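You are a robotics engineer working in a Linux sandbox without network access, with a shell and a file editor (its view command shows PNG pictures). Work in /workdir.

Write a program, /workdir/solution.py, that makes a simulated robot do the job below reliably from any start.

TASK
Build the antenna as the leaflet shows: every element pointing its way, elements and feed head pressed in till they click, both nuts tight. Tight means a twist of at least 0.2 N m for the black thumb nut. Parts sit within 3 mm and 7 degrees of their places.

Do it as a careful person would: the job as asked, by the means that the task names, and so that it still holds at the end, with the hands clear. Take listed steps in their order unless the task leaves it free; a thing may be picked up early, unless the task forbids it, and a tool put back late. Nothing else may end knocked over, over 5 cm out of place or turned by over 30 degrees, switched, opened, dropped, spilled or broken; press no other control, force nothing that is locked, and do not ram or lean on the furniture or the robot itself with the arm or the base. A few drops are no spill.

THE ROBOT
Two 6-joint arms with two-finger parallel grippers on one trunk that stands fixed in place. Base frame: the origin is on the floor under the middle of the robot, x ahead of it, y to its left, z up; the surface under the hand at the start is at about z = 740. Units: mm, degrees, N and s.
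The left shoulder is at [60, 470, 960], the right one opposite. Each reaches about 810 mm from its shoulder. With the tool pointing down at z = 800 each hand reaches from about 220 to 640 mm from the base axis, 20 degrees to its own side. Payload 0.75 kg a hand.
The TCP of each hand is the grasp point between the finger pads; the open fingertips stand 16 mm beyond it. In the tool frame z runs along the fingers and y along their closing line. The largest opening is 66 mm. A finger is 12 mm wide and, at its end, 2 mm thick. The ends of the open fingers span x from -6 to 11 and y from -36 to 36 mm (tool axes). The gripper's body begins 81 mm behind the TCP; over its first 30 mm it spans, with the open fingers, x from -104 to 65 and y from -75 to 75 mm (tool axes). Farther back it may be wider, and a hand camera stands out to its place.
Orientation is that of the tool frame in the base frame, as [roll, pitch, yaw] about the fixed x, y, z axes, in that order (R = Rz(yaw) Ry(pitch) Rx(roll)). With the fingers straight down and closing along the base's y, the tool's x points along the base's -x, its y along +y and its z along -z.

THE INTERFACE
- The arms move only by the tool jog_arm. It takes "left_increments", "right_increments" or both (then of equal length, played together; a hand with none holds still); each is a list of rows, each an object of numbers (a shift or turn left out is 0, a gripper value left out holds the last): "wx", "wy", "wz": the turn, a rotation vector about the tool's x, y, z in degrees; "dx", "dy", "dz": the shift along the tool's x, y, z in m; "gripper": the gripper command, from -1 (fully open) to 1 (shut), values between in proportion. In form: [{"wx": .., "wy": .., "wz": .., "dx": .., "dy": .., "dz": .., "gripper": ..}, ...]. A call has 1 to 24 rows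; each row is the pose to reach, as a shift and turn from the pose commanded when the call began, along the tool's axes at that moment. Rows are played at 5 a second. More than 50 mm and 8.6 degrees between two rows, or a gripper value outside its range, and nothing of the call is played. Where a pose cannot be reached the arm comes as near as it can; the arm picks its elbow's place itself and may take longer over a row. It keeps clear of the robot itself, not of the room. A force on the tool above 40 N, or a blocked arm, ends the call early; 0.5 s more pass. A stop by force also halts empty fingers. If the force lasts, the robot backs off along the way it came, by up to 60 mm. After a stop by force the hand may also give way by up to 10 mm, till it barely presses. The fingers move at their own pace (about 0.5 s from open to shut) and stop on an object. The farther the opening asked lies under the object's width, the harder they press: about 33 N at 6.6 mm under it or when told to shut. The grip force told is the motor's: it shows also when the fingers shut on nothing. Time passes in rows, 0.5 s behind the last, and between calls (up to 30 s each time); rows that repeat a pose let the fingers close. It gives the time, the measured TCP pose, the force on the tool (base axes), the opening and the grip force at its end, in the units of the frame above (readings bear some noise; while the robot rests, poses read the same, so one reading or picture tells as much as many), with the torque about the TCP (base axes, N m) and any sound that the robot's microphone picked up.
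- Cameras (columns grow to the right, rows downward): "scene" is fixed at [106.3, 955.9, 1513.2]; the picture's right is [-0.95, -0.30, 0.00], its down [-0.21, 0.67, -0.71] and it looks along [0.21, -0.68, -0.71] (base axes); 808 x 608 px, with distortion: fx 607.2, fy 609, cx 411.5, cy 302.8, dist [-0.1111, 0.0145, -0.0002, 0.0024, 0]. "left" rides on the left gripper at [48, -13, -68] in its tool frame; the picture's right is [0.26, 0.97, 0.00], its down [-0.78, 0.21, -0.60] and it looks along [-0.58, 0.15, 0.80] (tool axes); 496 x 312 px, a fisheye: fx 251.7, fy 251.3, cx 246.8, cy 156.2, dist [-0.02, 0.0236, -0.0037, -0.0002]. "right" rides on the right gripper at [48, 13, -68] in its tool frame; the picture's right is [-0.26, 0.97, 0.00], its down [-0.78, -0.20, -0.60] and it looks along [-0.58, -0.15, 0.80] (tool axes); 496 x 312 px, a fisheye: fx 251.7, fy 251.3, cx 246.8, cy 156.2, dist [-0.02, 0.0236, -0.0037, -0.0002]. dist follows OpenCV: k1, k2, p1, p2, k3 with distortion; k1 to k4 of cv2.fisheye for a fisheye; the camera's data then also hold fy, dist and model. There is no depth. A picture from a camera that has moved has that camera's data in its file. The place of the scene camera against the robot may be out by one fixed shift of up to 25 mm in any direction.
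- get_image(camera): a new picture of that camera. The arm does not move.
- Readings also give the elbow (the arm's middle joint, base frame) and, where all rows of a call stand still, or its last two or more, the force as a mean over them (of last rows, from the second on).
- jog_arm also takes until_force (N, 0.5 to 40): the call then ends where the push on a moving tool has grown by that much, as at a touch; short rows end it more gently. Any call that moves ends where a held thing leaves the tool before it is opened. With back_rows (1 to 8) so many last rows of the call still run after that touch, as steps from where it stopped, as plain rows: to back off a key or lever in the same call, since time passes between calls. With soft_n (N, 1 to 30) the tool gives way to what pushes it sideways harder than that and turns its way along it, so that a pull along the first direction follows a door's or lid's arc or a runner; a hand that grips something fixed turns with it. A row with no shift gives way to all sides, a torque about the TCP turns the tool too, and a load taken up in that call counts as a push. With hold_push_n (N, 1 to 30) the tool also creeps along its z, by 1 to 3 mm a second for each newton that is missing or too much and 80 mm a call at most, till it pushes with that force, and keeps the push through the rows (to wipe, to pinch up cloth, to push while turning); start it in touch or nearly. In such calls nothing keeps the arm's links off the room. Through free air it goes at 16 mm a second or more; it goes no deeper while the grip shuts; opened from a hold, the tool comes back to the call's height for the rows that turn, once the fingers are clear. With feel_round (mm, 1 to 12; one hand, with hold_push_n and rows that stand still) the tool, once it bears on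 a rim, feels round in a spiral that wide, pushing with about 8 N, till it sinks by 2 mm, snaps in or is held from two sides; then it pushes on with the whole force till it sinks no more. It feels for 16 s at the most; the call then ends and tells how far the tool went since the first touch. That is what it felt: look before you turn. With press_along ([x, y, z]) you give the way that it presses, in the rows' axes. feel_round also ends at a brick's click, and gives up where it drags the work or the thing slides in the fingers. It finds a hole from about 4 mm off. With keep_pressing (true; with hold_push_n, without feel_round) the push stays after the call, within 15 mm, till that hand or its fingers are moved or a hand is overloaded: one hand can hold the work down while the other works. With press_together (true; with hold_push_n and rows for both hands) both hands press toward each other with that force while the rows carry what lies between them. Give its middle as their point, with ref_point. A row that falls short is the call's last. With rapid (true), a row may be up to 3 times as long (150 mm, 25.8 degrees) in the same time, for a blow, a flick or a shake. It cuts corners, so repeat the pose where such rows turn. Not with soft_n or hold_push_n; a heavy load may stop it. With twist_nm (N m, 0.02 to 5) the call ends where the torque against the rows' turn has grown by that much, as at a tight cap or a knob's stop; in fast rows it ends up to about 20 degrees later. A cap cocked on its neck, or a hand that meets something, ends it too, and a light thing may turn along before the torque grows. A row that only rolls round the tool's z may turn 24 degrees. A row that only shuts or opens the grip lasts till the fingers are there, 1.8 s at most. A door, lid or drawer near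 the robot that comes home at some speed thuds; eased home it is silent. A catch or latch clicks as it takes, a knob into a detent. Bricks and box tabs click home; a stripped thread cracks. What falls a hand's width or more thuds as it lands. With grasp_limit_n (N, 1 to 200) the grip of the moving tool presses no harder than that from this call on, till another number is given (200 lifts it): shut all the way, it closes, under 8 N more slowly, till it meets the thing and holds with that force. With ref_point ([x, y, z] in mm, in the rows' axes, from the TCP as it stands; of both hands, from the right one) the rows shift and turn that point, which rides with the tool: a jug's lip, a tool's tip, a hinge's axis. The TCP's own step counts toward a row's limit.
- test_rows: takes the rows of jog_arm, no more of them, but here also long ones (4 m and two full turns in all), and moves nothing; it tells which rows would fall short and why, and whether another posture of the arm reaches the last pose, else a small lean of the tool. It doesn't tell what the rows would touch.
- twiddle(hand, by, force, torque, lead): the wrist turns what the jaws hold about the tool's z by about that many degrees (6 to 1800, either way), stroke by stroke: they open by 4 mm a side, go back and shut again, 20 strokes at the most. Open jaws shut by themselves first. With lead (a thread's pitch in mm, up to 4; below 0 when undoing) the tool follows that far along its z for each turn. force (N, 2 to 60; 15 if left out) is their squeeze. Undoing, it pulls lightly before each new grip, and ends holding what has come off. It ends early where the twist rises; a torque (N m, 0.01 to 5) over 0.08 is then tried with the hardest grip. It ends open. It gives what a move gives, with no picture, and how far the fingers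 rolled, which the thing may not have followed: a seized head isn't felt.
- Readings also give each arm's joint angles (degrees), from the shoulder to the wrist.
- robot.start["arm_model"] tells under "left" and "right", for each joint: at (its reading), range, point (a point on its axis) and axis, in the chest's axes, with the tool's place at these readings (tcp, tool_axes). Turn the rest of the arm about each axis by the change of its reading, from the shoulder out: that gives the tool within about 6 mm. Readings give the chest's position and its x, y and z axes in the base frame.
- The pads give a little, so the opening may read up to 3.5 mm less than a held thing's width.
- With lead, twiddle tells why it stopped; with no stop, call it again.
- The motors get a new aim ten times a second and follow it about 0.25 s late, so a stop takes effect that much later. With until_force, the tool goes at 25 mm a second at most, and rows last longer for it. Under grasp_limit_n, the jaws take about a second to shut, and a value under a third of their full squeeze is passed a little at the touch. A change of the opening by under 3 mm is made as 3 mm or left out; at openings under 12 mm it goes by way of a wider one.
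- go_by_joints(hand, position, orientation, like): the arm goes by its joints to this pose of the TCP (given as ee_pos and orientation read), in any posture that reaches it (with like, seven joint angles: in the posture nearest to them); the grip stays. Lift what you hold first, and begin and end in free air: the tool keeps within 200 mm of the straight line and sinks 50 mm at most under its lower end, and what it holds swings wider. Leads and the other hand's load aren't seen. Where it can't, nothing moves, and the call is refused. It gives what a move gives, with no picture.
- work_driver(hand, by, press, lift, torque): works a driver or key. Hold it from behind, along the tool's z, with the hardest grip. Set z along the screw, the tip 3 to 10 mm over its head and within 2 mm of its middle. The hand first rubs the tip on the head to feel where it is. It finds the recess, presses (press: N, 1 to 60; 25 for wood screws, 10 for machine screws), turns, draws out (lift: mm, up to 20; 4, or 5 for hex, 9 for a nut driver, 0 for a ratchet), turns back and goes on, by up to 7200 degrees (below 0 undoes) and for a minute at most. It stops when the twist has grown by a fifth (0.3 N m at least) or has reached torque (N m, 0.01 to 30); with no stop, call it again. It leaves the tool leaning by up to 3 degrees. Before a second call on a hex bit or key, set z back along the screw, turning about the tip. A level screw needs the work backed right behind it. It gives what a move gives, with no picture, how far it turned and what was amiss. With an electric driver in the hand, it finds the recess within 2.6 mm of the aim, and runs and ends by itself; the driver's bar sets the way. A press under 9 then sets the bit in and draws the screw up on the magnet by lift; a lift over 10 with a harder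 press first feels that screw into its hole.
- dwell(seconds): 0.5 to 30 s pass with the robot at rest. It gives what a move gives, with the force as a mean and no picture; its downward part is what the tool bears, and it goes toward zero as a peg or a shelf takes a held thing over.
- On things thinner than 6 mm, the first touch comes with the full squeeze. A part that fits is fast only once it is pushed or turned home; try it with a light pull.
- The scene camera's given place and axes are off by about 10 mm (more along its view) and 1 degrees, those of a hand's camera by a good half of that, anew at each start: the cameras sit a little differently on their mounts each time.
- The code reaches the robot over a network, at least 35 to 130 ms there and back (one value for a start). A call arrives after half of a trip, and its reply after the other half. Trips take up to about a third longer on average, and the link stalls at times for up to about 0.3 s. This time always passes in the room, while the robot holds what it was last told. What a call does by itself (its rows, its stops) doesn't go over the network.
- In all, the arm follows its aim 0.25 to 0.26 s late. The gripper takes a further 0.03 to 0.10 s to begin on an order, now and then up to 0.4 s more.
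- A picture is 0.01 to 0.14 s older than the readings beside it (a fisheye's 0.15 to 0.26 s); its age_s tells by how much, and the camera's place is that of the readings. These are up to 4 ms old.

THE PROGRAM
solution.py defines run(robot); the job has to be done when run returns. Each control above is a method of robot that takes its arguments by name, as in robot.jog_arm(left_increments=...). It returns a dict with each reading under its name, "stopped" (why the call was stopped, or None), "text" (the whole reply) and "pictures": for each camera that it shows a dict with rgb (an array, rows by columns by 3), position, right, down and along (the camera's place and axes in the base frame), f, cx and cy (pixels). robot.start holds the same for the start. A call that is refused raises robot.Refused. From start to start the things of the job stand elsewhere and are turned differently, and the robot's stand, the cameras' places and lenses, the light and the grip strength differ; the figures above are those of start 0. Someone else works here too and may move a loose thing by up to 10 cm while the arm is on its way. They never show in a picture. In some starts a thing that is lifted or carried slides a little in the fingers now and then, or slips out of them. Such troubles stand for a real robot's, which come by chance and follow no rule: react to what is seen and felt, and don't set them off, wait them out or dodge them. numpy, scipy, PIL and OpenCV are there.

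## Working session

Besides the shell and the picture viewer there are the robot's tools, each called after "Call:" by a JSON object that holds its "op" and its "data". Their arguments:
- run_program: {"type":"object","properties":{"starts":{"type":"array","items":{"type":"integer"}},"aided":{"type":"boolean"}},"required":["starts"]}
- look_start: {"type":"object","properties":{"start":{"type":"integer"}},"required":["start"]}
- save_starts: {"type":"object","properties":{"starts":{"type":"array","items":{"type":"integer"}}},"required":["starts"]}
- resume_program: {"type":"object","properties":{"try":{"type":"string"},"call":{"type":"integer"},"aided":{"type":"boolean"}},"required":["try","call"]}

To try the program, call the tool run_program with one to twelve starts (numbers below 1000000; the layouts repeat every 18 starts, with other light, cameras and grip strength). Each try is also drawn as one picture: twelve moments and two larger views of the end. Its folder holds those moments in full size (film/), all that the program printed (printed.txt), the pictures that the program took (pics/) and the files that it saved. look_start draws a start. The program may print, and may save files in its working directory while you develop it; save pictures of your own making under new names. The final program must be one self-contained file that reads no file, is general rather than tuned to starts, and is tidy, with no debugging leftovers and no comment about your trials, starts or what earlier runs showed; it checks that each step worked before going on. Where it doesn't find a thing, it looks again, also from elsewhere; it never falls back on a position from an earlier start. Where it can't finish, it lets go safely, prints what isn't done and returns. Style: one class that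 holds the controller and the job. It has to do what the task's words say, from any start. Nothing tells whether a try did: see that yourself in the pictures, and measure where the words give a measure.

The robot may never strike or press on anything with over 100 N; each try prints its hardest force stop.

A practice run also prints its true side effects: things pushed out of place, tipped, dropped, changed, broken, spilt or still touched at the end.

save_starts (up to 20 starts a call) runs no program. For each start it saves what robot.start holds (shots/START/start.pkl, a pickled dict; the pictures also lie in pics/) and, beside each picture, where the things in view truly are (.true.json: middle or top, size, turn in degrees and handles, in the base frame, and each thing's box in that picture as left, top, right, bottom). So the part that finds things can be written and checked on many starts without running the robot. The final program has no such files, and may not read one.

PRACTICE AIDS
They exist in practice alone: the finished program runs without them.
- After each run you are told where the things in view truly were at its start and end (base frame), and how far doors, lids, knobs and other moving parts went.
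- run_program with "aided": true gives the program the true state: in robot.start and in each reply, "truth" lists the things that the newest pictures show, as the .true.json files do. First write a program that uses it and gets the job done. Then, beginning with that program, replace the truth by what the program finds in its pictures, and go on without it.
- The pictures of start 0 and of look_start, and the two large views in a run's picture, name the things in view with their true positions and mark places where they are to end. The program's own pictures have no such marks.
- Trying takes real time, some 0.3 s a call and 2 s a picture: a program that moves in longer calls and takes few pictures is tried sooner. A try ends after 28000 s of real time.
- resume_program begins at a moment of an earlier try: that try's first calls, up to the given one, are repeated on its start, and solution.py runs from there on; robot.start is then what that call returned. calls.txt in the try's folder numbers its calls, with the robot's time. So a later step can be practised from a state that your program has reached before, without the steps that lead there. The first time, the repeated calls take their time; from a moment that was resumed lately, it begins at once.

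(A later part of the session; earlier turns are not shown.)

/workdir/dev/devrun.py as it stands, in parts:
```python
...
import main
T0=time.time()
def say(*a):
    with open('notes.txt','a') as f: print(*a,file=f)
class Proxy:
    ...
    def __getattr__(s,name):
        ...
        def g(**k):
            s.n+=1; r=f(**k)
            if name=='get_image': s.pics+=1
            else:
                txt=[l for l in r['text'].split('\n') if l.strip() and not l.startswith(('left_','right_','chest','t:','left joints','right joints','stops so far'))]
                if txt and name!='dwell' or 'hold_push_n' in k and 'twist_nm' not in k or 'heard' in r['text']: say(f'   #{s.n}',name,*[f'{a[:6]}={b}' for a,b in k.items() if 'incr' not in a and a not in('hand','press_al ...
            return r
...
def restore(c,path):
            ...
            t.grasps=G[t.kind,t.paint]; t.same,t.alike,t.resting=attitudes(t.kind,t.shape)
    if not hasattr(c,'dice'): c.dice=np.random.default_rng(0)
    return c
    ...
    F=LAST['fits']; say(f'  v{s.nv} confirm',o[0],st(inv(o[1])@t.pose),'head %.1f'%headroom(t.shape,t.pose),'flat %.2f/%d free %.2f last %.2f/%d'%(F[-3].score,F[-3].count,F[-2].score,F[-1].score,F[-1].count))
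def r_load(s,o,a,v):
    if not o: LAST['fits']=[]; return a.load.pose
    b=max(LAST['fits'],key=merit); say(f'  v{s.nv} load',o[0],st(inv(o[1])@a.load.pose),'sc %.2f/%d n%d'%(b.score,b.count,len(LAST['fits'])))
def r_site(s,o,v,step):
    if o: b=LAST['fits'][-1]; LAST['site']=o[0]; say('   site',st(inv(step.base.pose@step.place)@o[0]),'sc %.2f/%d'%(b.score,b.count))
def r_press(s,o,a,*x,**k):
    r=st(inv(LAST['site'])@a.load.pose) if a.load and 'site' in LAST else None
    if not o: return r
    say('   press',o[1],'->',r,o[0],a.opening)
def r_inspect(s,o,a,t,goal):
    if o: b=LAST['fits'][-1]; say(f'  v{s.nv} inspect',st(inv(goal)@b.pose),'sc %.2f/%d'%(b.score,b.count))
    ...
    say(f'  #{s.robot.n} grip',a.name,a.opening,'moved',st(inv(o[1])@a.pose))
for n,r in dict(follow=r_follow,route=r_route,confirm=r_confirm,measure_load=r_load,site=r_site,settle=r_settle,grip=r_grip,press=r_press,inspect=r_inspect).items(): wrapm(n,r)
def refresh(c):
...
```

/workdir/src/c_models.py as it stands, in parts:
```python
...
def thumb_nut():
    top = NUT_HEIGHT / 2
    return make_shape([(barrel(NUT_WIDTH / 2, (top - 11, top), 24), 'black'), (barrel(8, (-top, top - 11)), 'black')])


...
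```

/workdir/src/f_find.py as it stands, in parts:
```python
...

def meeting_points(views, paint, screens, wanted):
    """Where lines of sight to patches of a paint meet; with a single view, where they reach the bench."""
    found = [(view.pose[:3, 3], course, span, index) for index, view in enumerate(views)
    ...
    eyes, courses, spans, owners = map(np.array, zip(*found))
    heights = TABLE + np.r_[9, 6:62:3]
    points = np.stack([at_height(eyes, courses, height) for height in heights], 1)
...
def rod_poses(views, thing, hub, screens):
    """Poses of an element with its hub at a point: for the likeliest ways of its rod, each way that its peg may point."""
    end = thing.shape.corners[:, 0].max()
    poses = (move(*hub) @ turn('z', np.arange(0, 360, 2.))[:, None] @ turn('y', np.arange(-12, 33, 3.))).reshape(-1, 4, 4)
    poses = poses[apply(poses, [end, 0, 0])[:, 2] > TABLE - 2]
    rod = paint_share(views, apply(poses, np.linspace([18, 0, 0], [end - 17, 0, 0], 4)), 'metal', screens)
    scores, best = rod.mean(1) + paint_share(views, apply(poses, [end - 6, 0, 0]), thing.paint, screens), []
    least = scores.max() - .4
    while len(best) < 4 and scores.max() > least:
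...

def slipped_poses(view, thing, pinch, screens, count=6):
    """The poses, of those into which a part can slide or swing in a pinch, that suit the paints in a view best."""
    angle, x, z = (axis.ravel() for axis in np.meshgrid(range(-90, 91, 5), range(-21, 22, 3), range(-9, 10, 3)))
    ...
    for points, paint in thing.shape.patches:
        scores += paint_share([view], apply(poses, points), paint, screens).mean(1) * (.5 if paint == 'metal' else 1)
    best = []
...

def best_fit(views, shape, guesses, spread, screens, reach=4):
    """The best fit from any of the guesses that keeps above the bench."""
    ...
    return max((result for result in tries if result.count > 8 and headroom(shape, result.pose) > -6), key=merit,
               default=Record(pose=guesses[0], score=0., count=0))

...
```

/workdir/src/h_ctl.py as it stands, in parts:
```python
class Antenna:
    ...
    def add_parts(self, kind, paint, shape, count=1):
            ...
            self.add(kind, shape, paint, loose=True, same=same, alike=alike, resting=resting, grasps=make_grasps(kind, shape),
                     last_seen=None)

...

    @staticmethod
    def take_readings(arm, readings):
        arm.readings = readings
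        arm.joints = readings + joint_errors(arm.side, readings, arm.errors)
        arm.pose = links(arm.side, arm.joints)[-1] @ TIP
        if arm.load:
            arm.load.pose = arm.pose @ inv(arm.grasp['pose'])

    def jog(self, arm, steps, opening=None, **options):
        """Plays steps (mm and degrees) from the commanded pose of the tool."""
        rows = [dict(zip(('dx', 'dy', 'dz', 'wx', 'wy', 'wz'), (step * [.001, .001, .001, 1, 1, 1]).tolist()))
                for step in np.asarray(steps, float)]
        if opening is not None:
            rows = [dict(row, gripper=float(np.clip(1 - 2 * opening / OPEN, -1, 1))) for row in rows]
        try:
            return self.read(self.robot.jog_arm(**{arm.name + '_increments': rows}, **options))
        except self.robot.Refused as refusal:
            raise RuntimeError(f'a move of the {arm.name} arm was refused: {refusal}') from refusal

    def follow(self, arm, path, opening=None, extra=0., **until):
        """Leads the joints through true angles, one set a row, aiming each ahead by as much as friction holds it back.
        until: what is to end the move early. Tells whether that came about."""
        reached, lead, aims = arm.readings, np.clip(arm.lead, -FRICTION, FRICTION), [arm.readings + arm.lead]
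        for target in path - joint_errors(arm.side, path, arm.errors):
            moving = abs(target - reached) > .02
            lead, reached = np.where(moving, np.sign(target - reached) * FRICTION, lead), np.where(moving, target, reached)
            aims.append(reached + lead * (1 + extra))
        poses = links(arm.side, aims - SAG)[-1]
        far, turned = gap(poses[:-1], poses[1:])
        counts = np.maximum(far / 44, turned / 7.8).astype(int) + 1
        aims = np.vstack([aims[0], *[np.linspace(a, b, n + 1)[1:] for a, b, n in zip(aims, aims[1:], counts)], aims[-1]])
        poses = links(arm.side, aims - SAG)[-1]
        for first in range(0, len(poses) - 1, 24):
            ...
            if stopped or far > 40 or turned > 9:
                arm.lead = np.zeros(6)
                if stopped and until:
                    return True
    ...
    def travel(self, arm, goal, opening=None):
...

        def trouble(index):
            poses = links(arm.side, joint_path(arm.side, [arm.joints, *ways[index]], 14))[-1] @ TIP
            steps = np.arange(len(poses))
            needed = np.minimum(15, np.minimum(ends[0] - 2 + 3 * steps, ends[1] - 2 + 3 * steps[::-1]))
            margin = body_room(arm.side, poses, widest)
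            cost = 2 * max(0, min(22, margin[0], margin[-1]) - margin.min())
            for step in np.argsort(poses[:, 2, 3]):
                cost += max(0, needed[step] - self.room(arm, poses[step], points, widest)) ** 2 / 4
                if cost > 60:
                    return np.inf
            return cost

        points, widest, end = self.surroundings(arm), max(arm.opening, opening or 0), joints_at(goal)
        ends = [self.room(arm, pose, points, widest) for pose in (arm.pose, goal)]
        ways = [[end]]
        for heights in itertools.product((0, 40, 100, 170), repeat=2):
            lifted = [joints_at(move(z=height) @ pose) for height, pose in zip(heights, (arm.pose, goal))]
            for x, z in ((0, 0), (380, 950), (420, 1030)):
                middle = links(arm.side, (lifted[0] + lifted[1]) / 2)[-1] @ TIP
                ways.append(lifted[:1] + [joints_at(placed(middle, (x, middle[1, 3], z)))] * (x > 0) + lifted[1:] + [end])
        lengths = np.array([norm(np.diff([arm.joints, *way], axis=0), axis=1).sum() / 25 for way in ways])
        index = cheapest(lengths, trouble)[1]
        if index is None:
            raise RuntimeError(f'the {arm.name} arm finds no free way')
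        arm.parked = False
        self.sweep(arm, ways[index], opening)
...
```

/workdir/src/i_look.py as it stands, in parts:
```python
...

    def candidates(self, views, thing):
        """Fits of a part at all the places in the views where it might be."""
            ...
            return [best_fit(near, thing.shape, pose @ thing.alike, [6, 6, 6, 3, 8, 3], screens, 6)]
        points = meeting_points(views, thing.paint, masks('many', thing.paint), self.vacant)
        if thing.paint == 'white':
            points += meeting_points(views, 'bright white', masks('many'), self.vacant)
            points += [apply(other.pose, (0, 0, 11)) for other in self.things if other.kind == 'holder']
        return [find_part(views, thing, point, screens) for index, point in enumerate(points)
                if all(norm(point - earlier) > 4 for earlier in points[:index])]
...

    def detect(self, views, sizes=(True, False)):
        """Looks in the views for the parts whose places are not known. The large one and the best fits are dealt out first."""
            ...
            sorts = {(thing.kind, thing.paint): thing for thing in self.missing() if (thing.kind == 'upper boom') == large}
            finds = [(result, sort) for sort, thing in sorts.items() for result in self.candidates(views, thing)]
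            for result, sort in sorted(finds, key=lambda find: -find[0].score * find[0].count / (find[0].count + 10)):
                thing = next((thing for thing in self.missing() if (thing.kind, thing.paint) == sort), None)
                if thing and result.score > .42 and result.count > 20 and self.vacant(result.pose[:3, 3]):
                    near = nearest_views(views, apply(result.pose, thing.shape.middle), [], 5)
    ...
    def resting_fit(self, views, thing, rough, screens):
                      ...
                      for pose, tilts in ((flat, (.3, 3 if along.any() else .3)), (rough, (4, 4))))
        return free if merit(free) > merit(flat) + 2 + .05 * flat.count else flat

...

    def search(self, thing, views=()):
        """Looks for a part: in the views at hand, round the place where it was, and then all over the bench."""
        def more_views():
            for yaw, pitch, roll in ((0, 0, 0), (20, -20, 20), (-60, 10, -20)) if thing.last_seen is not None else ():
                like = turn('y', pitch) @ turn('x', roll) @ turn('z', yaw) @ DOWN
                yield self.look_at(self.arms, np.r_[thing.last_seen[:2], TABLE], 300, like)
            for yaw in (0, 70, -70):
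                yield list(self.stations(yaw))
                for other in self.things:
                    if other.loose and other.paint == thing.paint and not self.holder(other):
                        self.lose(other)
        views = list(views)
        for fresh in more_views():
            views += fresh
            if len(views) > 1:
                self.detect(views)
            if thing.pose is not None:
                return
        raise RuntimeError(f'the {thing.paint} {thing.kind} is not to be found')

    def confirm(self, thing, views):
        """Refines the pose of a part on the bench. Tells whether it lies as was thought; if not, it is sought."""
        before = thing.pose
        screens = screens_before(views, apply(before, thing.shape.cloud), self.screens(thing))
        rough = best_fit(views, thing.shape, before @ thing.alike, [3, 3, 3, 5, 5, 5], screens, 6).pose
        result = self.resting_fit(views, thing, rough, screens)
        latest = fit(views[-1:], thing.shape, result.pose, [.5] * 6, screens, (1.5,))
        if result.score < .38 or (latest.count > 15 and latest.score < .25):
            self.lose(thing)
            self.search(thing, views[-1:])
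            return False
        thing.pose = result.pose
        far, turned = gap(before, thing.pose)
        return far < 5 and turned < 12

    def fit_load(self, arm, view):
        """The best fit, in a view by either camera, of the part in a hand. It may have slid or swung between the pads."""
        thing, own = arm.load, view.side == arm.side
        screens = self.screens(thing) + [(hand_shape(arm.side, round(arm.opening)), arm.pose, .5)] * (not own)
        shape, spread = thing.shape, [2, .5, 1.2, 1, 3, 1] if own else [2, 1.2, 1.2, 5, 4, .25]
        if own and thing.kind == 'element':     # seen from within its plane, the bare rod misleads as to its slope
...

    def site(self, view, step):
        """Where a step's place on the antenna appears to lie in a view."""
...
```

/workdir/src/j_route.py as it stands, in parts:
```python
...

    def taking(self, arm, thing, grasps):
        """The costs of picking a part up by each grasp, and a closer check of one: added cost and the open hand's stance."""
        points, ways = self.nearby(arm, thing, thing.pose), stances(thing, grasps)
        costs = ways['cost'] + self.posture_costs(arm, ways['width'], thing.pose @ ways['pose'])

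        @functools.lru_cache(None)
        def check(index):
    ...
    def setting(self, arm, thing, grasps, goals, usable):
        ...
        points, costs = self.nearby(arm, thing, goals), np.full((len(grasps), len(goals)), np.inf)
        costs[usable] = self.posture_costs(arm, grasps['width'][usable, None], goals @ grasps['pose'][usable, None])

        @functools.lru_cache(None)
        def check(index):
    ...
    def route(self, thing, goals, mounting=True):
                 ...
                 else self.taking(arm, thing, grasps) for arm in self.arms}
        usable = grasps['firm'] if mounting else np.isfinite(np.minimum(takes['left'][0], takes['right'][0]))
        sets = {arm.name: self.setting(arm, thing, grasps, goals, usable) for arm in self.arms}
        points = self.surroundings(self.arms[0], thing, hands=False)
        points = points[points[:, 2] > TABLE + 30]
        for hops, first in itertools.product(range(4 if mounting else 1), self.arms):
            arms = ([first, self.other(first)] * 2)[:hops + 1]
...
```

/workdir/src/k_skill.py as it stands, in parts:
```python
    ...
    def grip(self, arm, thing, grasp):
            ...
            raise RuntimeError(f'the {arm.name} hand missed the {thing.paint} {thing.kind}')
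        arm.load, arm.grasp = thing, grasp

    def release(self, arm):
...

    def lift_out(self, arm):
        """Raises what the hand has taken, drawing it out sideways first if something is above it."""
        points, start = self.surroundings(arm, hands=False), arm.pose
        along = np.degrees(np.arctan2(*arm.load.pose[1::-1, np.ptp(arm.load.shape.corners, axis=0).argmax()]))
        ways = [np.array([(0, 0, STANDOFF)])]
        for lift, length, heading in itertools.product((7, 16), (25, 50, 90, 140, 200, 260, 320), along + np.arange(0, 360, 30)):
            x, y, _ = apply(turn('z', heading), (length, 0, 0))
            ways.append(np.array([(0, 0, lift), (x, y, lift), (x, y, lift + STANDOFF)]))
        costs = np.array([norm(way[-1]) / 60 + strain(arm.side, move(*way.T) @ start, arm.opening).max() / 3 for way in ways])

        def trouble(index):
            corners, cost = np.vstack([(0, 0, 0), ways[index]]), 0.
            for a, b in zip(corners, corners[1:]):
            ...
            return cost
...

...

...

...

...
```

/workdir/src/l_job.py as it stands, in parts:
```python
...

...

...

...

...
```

View /workdir/v/a.png

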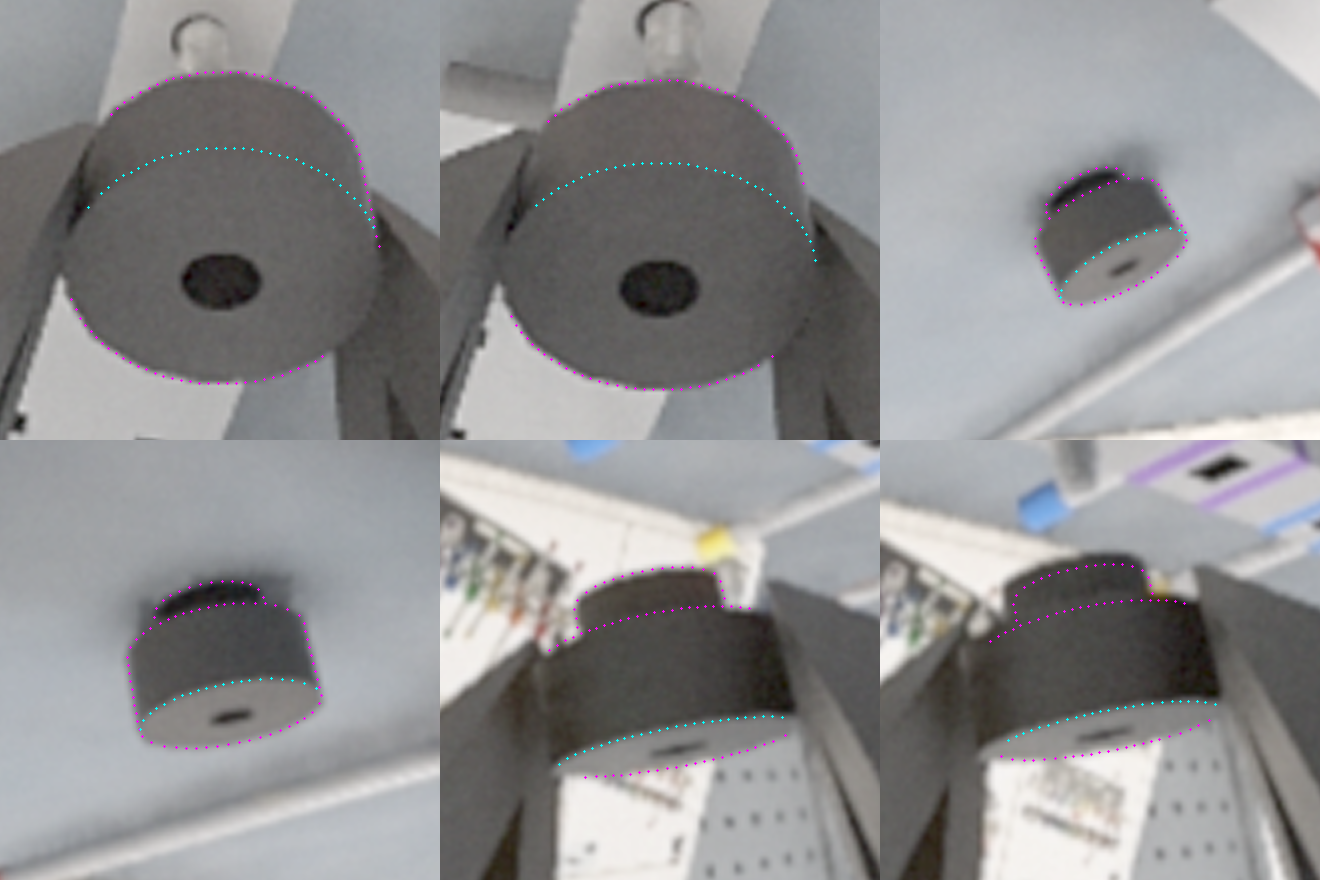

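```bash
cd /workdir/dev; cat > ed.py <<'EOF'
from sub import *
sub('c_models.py','''(barrel(8, (-top, top - 11)), 'black')])
''','''(barrel(8, (-top, top - 11)), 'black')],
                      outline(ring(3.4, top + .05, 8), 'black'))
''')
# ---- finding
sub('f_find.py','''def meeting_points(views, paint, screens, wanted):
    """Where lines of sight to patches of a paint meet; with a single view, where they reach the bench."""''','''def meeting_points(views, paint, screens, wanted, highest):
    """Where lines of sight to patches of a paint meet; with a single view, where they reach the bench."""''')
sub('f_find.py',"heights = TABLE + np.r_[9, 6:62:3]","heights = TABLE + np.r_[9, 6:highest:3]")
sub('f_find.py',"turn('y', np.arange(-12, 33, 3.))).reshape(-1, 4, 4)","turn('y', slopes)).reshape(-1, 4, 4)")
sub('f_find.py','''    end = thing.shape.corners[:, 0].max()
    poses = (move(*hub)''','''    end, slopes = thing.shape.corners[:, 0].max(), np.r_[-60:-12:4, -12:33:3, 33:70:4]
    poses = (move(*hub)''')
sub('f_find.py','''    scores, best = rod.mean(1) + paint_share(views, apply(poses, [end - 6, 0, 0]), thing.paint, screens), []
''','''    scores = rod.mean(1) + paint_share(views, apply(poses, [end - 6, 0, 0]), thing.paint, screens) - .3 * abs(poses[:, 2, 0])
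    best = []
''')
sub('f_find.py','''def slipped_poses(view, thing, pinch, screens, count=6):
    """The poses, of those into which a part can slide or swing in a pinch, that suit the paints in a view best."""''','''def slipped_poses(views, thing, pinch, screens, count=6):
    """The poses, of those into which a part can slide or swing in a pinch, that suit the paints in the views best."""''')
sub('f_find.py',"paint_share([view], apply(poses, points)","paint_share(views, apply(poses, points)")
sub('i_look.py',"def candidates(self, views, thing):","def candidates(self, views, thing, highest):")
sub('i_look.py',"masks('many', thing.paint), self.vacant)","masks('many', thing.paint), self.vacant, highest)")
sub('i_look.py',"masks('many'), self.vacant)\n","masks('many'), self.vacant, highest)\n")
sub('i_look.py','''        return [find_part(views, thing, point, screens) for index''','''        if thing.last_seen is not None:
            points += [self.target(step)[:3, 3] for step in self.steps if step.begun and not step.done and step.kind == thing.kind]
        return [find_part(views, thing, point, screens) for index''')
sub('i_look.py','''    def detect(self, views, sizes=(True, False)):''','''    def detect(self, views, sizes=(True, False), highest=62):''')
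sub('i_look.py',"self.candidates(views, thing)]","self.candidates(views, thing, highest)]")
sub('i_look.py',"self.vacant(result.pose[:3, 3]):","self.vacant(apply(result.pose, (7, 0, 0))):")
cut('i_look.py','    def search(self','    def site(self','''    def search(self, thing, views=()):
        """Looks for a part: in the views at hand, round the place where it was, and then all over the bench."""
        def more_views():
            for yaw, pitch, roll in ((0, 0, 0), (20, -20, 20), (-60, 10, -20), (170, 15, 10)) * (thing.last_seen is not None):
                like = turn('y', pitch) @ turn('x', roll) @ turn('z', yaw) @ DOWN
                yield self.look_at(self.arms, np.r_[thing.last_seen[:2], TABLE + 20], 300, like)
            for yaw in (0, 70, -70):
                yield list(self.stations(yaw + 30 * thing.vain_searches))
                for other in self.things:
                    if other.loose and other.paint == thing.paint and not self.holder(other):
                        self.lose(other)
        if thing.vain_searches < 2:
            views = list(views)
            for fresh in more_views():
                views += fresh
                if len(views) > 1:
                    self.detect(views, highest=140)
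                if thing.pose is not None:
                    return
        thing.vain_searches += 1
        raise RuntimeError(f'the {thing.paint} {thing.kind} is not to be found')

    def confirm(self, thing, views):
        """Refines the pose of a part on the bench. Tells whether it lies as was thought; if not, it is sought."""
        before = thing.pose
        screens = screens_before(views, apply(before, thing.shape.cloud), self.screens(thing))
        rough = best_fit(views, thing.shape, before @ thing.alike, [3, 3, 3, 5, 5, 5], screens, 6)
        if rough.score < .65 and thing.kind != 'upper boom':
            rough = clearly_best(rough, find_part(views, thing, before[:3, 3], self.screens(thing)))
        result = self.resting_fit(views, thing, rough.pose, screens)
        latest = fit(views[-1:], thing.shape, result.pose, [.5] * 6, screens, (1.5,))
        if result.score < .38 or (latest.count > 15 and latest.score < .25):
            self.lose(thing)
            self.search(thing, views[-1:])
            return False
        thing.pose = result.pose
        far, turned = gap(before, thing.pose)
        return far < 5 and turned < 12

    def load_screens(self, arm, view):
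        return self.screens(arm.load) + [(hand_shape(arm.side, round(arm.opening)), arm.pose, .5)] * (view.side != arm.side)

    def fit_load(self, arm, views, guesses):
        """The best fit, from some guesses, of the part in a hand, as either camera shows it."""
        shape, own = arm.load.shape, views[0].side == arm.side
        spread = [2, .5, 1.2, 1, 3, 1] if own else [2, 1.2, 1.2, 5, 4, .25]
        if own and arm.load.kind == 'element':  # seen from within its plane, the bare rod misleads as to its slope
            shape, spread[4] = Record(**{**vars(shape), 'edges': shape.edges[shape.edges[:, 19] != 2]}), .7
        screens = screens_before(views, apply(guesses, shape.cloud[::9]).reshape(-1, 3), self.load_screens(arm, views[0]))
        return max((fit(views, shape, guess, spread, screens, (8, 5, 3, 2, 1.5), about=arm.pose) for guess in guesses), key=merit)

    @staticmethod
    def seat_load(arm, pose):
        """Takes note of how a part sits in a hand, and of whether that grasp will still do to mount it."""
        thing = arm.load
        thing.pose, arm.grasp['pose'] = pose, inv(pose) @ arm.pose
        far, turned = gap(thing.grasps['pose'][thing.grasps['firm']], arm.grasp['pose'])
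        arm.grasp['firm'] = arm.misses < 2 and ((far < 5.5) & (turned < 14)).any()

    def measure_load(self, arm, view):
        """Finds how a part sits in a hand. Tells whether it sits as was thought; if not, it is examined."""
        result = self.fit_load(arm, [view], arm.load.pose[None])
        astray = max(np.divide(gap(arm.load.pose, result.pose), (3, 5) if view.side == arm.side else (6, 12)))
        if result.score > .55 and astray < 1:
            arm.examined = False
        elif not arm.examined:
            self.examine(arm)
            return False
        if result.score > .35 and astray < 1.6:
            self.seat_load(arm, result.pose)
        return True

    def examine(self, arm):
        """Shows a held part to the other hand's camera, which looks at it from two sides: it may have slid or swung
        between the pads. If it is not made out, it is laid down to be sought."""
        thing, other, views = arm.load, self.other(arm), []
        self.park(other)
        self.travel(arm, move(360, 50 * arm.side, TABLE + 215) @ turn('x', -30 * arm.side) @ DOWN)
        self.check_load(arm)
        for yaw in (20, -20):
            slant = turn('z', yaw * arm.side) @ turn('x', 50 * arm.side) @ DOWN
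            self.travel(other, placed(slant, arm.pose[:3, 3]) @ move(*-apply(other.mount, (0, -50, 190))), OPEN)
            views.append(self.look(other))
        self.park(other)
        self.check_load(arm)
        result = clearly_best(self.fit_load(arm, views, thing.pose[None]), self.fit_load(arm, views, thing.pose @ thing.alike))
        if result.score < .7:
            poses = slipped_poses(views, thing, arm.pose @ move(z=-4), self.load_screens(arm, views[0]))
            result = clearly_best(result, self.fit_load(arm, views, (poses[:, None] @ thing.alike).reshape(-1, 4, 4)))
        if result.score < .35:
            self.empty_hands()
            self.lose(thing)
            raise RuntimeError(f'the {thing.paint} {thing.kind} did not show in the {arm.name} hand')
        self.seat_load(arm, result.pose)
        arm.examined = True

''')
sub('f_find.py','''def best_fit(views''','''def clearly_best(expected, other):
    return other if merit(other) > merit(expected) + 2 + .05 * expected.count else expected


def best_fit(views''')
sub('f_find.py',"default=Record(pose=guesses[0], score=0., count=0))","default=Record(pose=guesses[0], score=0., count=0, good=np.zeros(0)))")
sub('i_look.py',"return free if merit(free) > merit(flat) + 2 + .05 * flat.count else flat","return clearly_best(flat, free)")
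sub('h_ctl.py',"last_seen=None)","last_seen=None, vain_searches=0)")
# ---- travel
cut('h_ctl.py','        def trouble(index):\n            poses = links','        lengths = np.array','''        def trouble(index):
            poses = links(arm.side, joint_path(arm.side, [arm.joints, *ways[index]], 10))[-1] @ TIP
            steps = np.arange(len(poses))
            needed = np.minimum(15, np.minimum(ends[0] - 2 + 2 * steps, ends[1] - 2 + 2 * steps[::-1]))
            margin = body_room(arm.side, poses, widest)
            cost = 2 * max(0, min(22, margin[0], margin[-1]) - margin.min())
            for step in np.argsort(poses[:, 2, 3]):
                room = self.room(arm, poses[step], points, widest)
                cost += max(0, needed[step] - room) ** 2 / 5
                if cost > 60 or room < min(3, needed[step]):
                    return np.inf
            return cost

        def exits(pose):
            poses = [move(z=height) @ pose for height in (0, 40, 100, 170)]
            return [joints_at(pose) for pose in poses + [pose @ move(z=-back) for back in (60, 130) if lean(pose) > 15]]

        points, widest, end = self.surroundings(arm), max(arm.opening, opening or 0), joints_at(goal)
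        ends = [self.room(arm, pose, points, widest) for pose in (arm.pose, goal)]
        ways = [[end]]
        for first, last in itertools.product(exits(arm.pose), exits(goal)):
            middle = links(arm.side, (first + last) / 2)[-1] @ TIP
            ways.append([first, last, end])
            ways += [[first, joints_at(placed(middle, (x, middle[1, 3], z))), last, end] for x, z in ((380, 950), (420, 1030))]
''')
# ---- routes
sub('j_route.py','''    def taking(self''','''    @staticmethod
    def roofing(thing, pose, points):
        """The cost of a part's lying under something, so that it cannot be raised straight up."""
        above = points[points[:, 2] > apply(pose, thing.shape.corners)[:, 2].max() + 5]
        return 3. * any(clearance(thing.shape, move(z=height) @ pose, above, 4) < 4 for height in range(15, 125, 18))

    def taking(self''')
sub('j_route.py',"self.posture_costs(arm, ways['width'], thing.pose @ ways['pose'])\n","self.posture_costs(arm, ways['width'], thing.pose @ ways['pose'])\n        costs += self.roofing(thing, thing.pose, points)\n")
sub('j_route.py',"goals @ grasps['pose'][usable, None])\n","goals @ grasps['pose'][usable, None])\n        costs += .6 * (headroom(thing.shape, goals) - headroom(thing.shape, goals).min())\n")
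sub('j_route.py',"        usable = grasps['firm'] if mounting else np.isfinite(np.minimum(takes['left'][0], takes['right'][0]))\n",
"""        usable = np.isfinite(np.minimum(takes['left'][0], takes['right'][0])) | (grasps['passing'] & bool(holder))
        usable = grasps['firm'] if mounting else usable
""")
sub('j_route.py',"range(4 if mounting else 1)","range(4 if mounting else 2 if holder else 1)")
# ---- skills
sub('k_skill.py',"        arm.load, arm.grasp = thing, grasp\n","        arm.load, arm.grasp, arm.misses, arm.examined = thing, grasp, 0, False\n")
cut('k_skill.py','    def lift_out','    def pick(','''    def lift_out(self, arm):
        """Raises what the hand holds: out of a hole or off a stud, then sideways if something is above it."""
        thing, points, start = arm.load, self.surroundings(arm, hands=False), arm.pose
        free = next((up for up in range(0, 80, 4) if clearance(thing.shape, move(z=up) @ thing.pose, points, 0) > -2), 0)
        along = np.degrees(np.arctan2(*thing.pose[1::-1, np.ptp(thing.shape.corners, axis=0).argmax()]))
        courses = np.vstack([apply(turn('z', along + np.arange(0, 360, 30)), (1, 0, 0)), -start[:3, 2]])
        ways = [np.array([(0, 0, free + STANDOFF)])]
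        for up, length, course in itertools.product((7, 16, 30), (25, 50, 90, 140, 200, 260, 320), courses):
            ways.append(np.cumsum([(0, 0, free + up), length * course, (0, 0, STANDOFF)], 0))
        costs = np.array([norm(way[-1]) / 60 + strain(arm.side, move(*way.T) @ start, arm.opening).max() / 3 for way in ways])

        def trouble(index):
            corners, cost = np.vstack([(0, 0, free), ways[index], ways[index][-1] + (0, 0, 60)]), 0.
            for a, b in zip(corners, corners[1:]):
                for shift in np.linspace(a, b, int(norm(b - a) / 7) + 2)[1:]:
                    needed = min(6, norm(shift - corners[0]) / 4 - 4)
                    cost += max(0, needed - self.room(arm, move(*shift) @ start, points)) ** 2 / 3
                    if cost > 80:
                        return 80
            return cost
        index = cheapest(costs, trouble)[1]
        for shift in ways[index or 0]:
            self.line(arm, move(*shift) @ start, pace=8)
        self.check_load(arm)

''')
sub('k_skill.py',"            self.grip(arm, thing, grasp)\n            self.lift_out(arm)\n","""            self.grip(arm, thing, grasp)
            self.lift_out(arm)
            if stance['width'] > grasp['width']:
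                self.examine(arm)
""")
sub('k_skill.py',"        places, options, holder, pose = self.free_places(thing), [], self.holder(thing), thing.pose\n",
"""        def with_drops(poses):
            return (move(z=np.array([2.5, 7, 14]))[:, None] @ poses).reshape(-1, 4, 4)
        places, options, holder, pose = self.free_places(thing), [], self.holder(thing), thing.pose
""")
sub('k_skill.py',"route = self.route(thing, goals, False)","route = self.route(thing, with_drops(goals), False)")
sub('k_skill.py',"[(route.cost + cost, route.goal)]","[(route.cost + cost, thing.pose)]")
sub('k_skill.py',"min(options, key=lambda option: option[0])[1][None], False))","with_drops(min(options, key=lambda option: option[0])[1]), False))")
sub('k_skill.py',"move(z=2.5 - headroom(thing.shape, poses))","move(z=-headroom(thing.shape, poses))")
sub('k_skill.py','"""Poses in which a part may be let go just over the bench;','"""Poses in which a part may be laid on the bench;')
sub('k_skill.py',"        thing.pose = self.bedded(thing, thing.pose)\n","        thing.pose = move(z=-headroom(thing.shape, thing.pose)) @ thing.pose\n")
sub('k_skill.py',"""        arm.lead = np.zeros(6)
        return any(""","""        if not reply['stopped']:                # only a stop brings the command back to where the hand is
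            self.jog(arm, np.outer((2, 4, 6, 8), np.r_[-arm.tool[2, :3], 0, 0, 0]), until_force=.5)
        arm.lead = np.zeros(6)
        return any(""")
cut('k_skill.py','    @staticmethod\n    def height_over','    @staticmethod\n    def over_stud','''    @staticmethod
    def offset(site, thing):
        """How far a part is beside a place, and how far above it."""
        x, y, z = apply(inv(site) @ thing.pose, thing.shape.middle) - thing.shape.middle
        return np.hypot(x, y), z

    def give_up_try(self, arm, trouble):
        self.check_load(arm)
        arm.misses += 1
        self.lift_out(arm)
        self.examine(arm)
        raise RuntimeError(f'the {arm.load.paint} {arm.load.kind} {trouble}')

    def plug_in(self, arm, step, twist):
        """Presses an element or the feed head into its square hole until it snaps. A peg that jams is rocked."""
        thing = arm.load
        height = HOVER - thing.shape.corners[:, 2].min() - step.place[2, 3]
        site = self.aim(arm, step, twist, height)
        step.home = self.press(arm, 28, feel_round=3)
        for pitch, roll in ((0, 0), (3, 0), (-3, 0), (6, 1.5), (-6, -1.5)):
            beside, above = self.offset(site, thing)
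            if step.home or beside > 4 or not -2.5 < above < height - 6:
                break
            mouth = site @ twist @ move(z=-step.place[2, 3])
            rocked = mouth @ turn('y', pitch) @ turn('x', roll) @ move(z=step.place[2, 3] + max(above, 0) + 1)
            self.line(arm, rocked @ arm.grasp['pose'])
            step.home = self.press(arm, 30)
        if not step.home:
            self.give_up_try(arm, 'did not snap in')
        self.release(arm)

''')
sub('k_skill.py','''            left = self.height_over(site, thing)
            if left < step.proud + 2.5:
                return self.release(arm)
            self.line(arm, move(z=left + 1.5) @ site @ twist @ arm.grasp['pose'])
        self.give_up_try(arm, site, height, 'did not go on')
''','''            beside, above = self.offset(site, thing)
            if beside > 4.5 or above < step.proud - 4:
                break
            if above < step.proud + 2.5:
                return self.release(arm)
            self.line(arm, move(z=above + 1.5) @ site @ twist @ arm.grasp['pose'])
        self.give_up_try(arm, 'did not go on')
''')
sub('k_skill.py',"tight = self.height_over(seat, nut) < 1.6","tight = self.offset(seat, nut)[1] < 1.6")
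sub('l_job.py',"thing=None, done=False, proud","thing=None, begun=False, home=skill == 'slip_on', done=False, proud")
cut('l_job.py','    def mount(self','    def carry_out','''    @staticmethod
    def target(step):
        """Where a step's part is to be when the hand lets go of it."""
        return move(z=step.proud) @ step.base.pose @ step.place

    def mount(self, step):
        """Sets a step's part in its place, unless an earlier try has left it there, and looks whether it is there."""
        thing, goal, step.begun, views = self.choose(step), step.base.pose @ step.place, True, []
        if thing.pose is None:
            self.search(thing)
        far, turned = gap(self.target(step) @ thing.same, thing.pose)
        if self.holder(thing) or not step.home or not ((far < 3.5) & (turned < 14)).any():
            arm, twisted = self.fetch(thing, goal @ thing.same)
            getattr(self, step.skill)(arm, step, inv(goal) @ twisted)
            views.append(self.look(arm))
        self.inspect(thing, self.target(step), views)
        thing.loose, step.thing = False, thing

''')
cut('l_job.py','    def inspect(self','    @staticmethod\n    def manage','''    def inspect(self, thing, goal, views):
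        """Checks by sight that a part sits at its place; from more sides if the views at hand leave doubt."""
        for yaw in (0, 70, -70):
            if yaw or not views:
                views = views + self.look_at(self.arms, apply(goal, thing.shape.middle), 200, turn('z', yaw) @ DOWN, thing)
            result = fit(views, thing.shape, goal, [1, 1, 1, 1, 1, 1], self.screens(thing), (4, 2, 1.5))
            if result.count > 12 and result.score > (.45 if yaw else .55):
                thing.pose = result.pose if thing.kind == 'upper boom' else goal
                return
        self.lose(thing)
        raise RuntimeError(f'the {thing.paint} {thing.kind} is not at its place')

    def recover(self):
        """Draws both hands clear after a mishap, and sees to it that the next try goes another way."""
        if self.tried:
            (thing, grasp), self.tried = self.tried, None
            far, turned = gap(thing.grasps['pose'], grasp['pose'])
            thing.grasps['cost'] += 3 * ((far < 12) & (turned < 25))
        for arm in self.arms:
            self.manage(self.check_load, arm)
        for arm in sorted(self.arms, key=lambda arm: arm.load is not None):
            if not arm.parked and self.room(arm, arm.pose, self.surroundings(arm)) < 10:
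                if arm.load:
                    self.manage(self.lift_out, arm)
                else:
                    self.manage(self.line, arm, arm.pose @ move(z=-STANDOFF), min(OPEN, arm.opening + 4))

''')
sub('l_job.py',"""        for count in range(tries):
            if self.manage(action, *arguments):
                return True
            self.recover(count)
""","""        for _ in range(tries):
            if self.manage(action, *arguments):
                return True
            self.recover()
""")
sub('l_job.py',"tries=10","tries=12")
EOF
python3 ed.py && python3 build.py; grep -n "height_over" *.py ../src/*.py | grep -v "^main\|^ed"
```

```text
devrun.py:113:    if o: say('   tight h %.1f'%s.height_over(step.base.pose@step.place,step.thing))
```

```bash
cd /workdir/dev; python3 - <<'EOF'
s=open('devrun.py').read()
a=s.index('def r_load'); b=s.index('def r_site')
s=s[:a]+'''def r_load(s,o,a,v):
    if not o:
        r=s.fit_load(a,[v],a.load.pose[None]); say(f'  v{s.nv} load','own' if v.side==a.side else 'other',st(inv(a.load.pose)@r.pose),'sc %.2f/%d'%(r.score,r.count),'ex'*a.examined)
def r_examine(s,o,a):
    if not o: LAST['fits']=[]; return a.grasp['pose'].copy()
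    F=LAST['fits']; say(f'  v{s.nv} examine',st(o[1]@inv(a.grasp['pose'])),'firm',a.grasp['firm'],'merits',[round(merit(f)) for f in F[1:7]],'best %.2f/%d'%(lambda b:(b.score,b.count))(max(F,key=merit)),len(F))
'''+s[b:]
s=s.replace("def r_inspect(s,o,a,t,goal):","def r_inspect(s,o,t,goal,v):").replace("inspect=r_inspect","inspect=r_inspect,examine=r_examine")
s=s.replace("s.height_over(step.base.pose@step.place,step.thing))","s.offset(step.base.pose@step.place,step.thing)[1])")
s=s.replace("            s.n+=1; r=f(**k)\n","            s.n+=1; r=f(**k)\n            if time.time()-T0>LIMIT: raise TimeoutError('dev limit')\n").replace("T0=time.time()\n","T0=time.time(); LIMIT=6600\n")
s=s.replace("if txt and name!='dwell' or","if k.get('until_force')==.5 and r['stopped']: pass\n                elif txt and name!='dwell' or")
s=s.replace("    if not hasattr(c,'dice')","    for t in c.things: vars(t).setdefault('vain_searches',0)\n    if not hasattr(c.steps[0],'begun'): c.steps=c.leaflet_steps()\n    if not hasattr(c,'dice')")
s+='''
def r_lift(s,o,a):
    if not o: return a.pose
    d=a.pose[:3,3]-o[1][:3,3]
    if norm(d[:2])>8 or d[2]>50: say('   lift',d.round())
wrapm('lift_out',r_lift)
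'''
open('devrun.py','w').write(s)
EOF
echo 0 > stop.txt; cat /workdir/solution.py; export OMP_NUM_THREADS=1 OPENBLAS_NUM_THREADS=1; time python3 dry.py 028_start0
```

```text
import sys; sys.path.insert(0,'/workdir/dev')
from t4 import run
028_start0 17+30+8s <4 blue element10 [564, 292, 750] pl4 L[358, 444]> <5 purple element13 [596, 47, 750] pl43 L[345, -17]> <17 white feed head19 [358, 150, 751] pl0 L[550, 615]> 24/3 22/3 29/3 14/2 21/3 21/2 1/1 1/1 0/1 10/1 4/1 12/2 17/2 27/3 22/3 13/2 24/3 8/1
real	0m57.721s
user	0m57.270s
sys	0m0.348s
```

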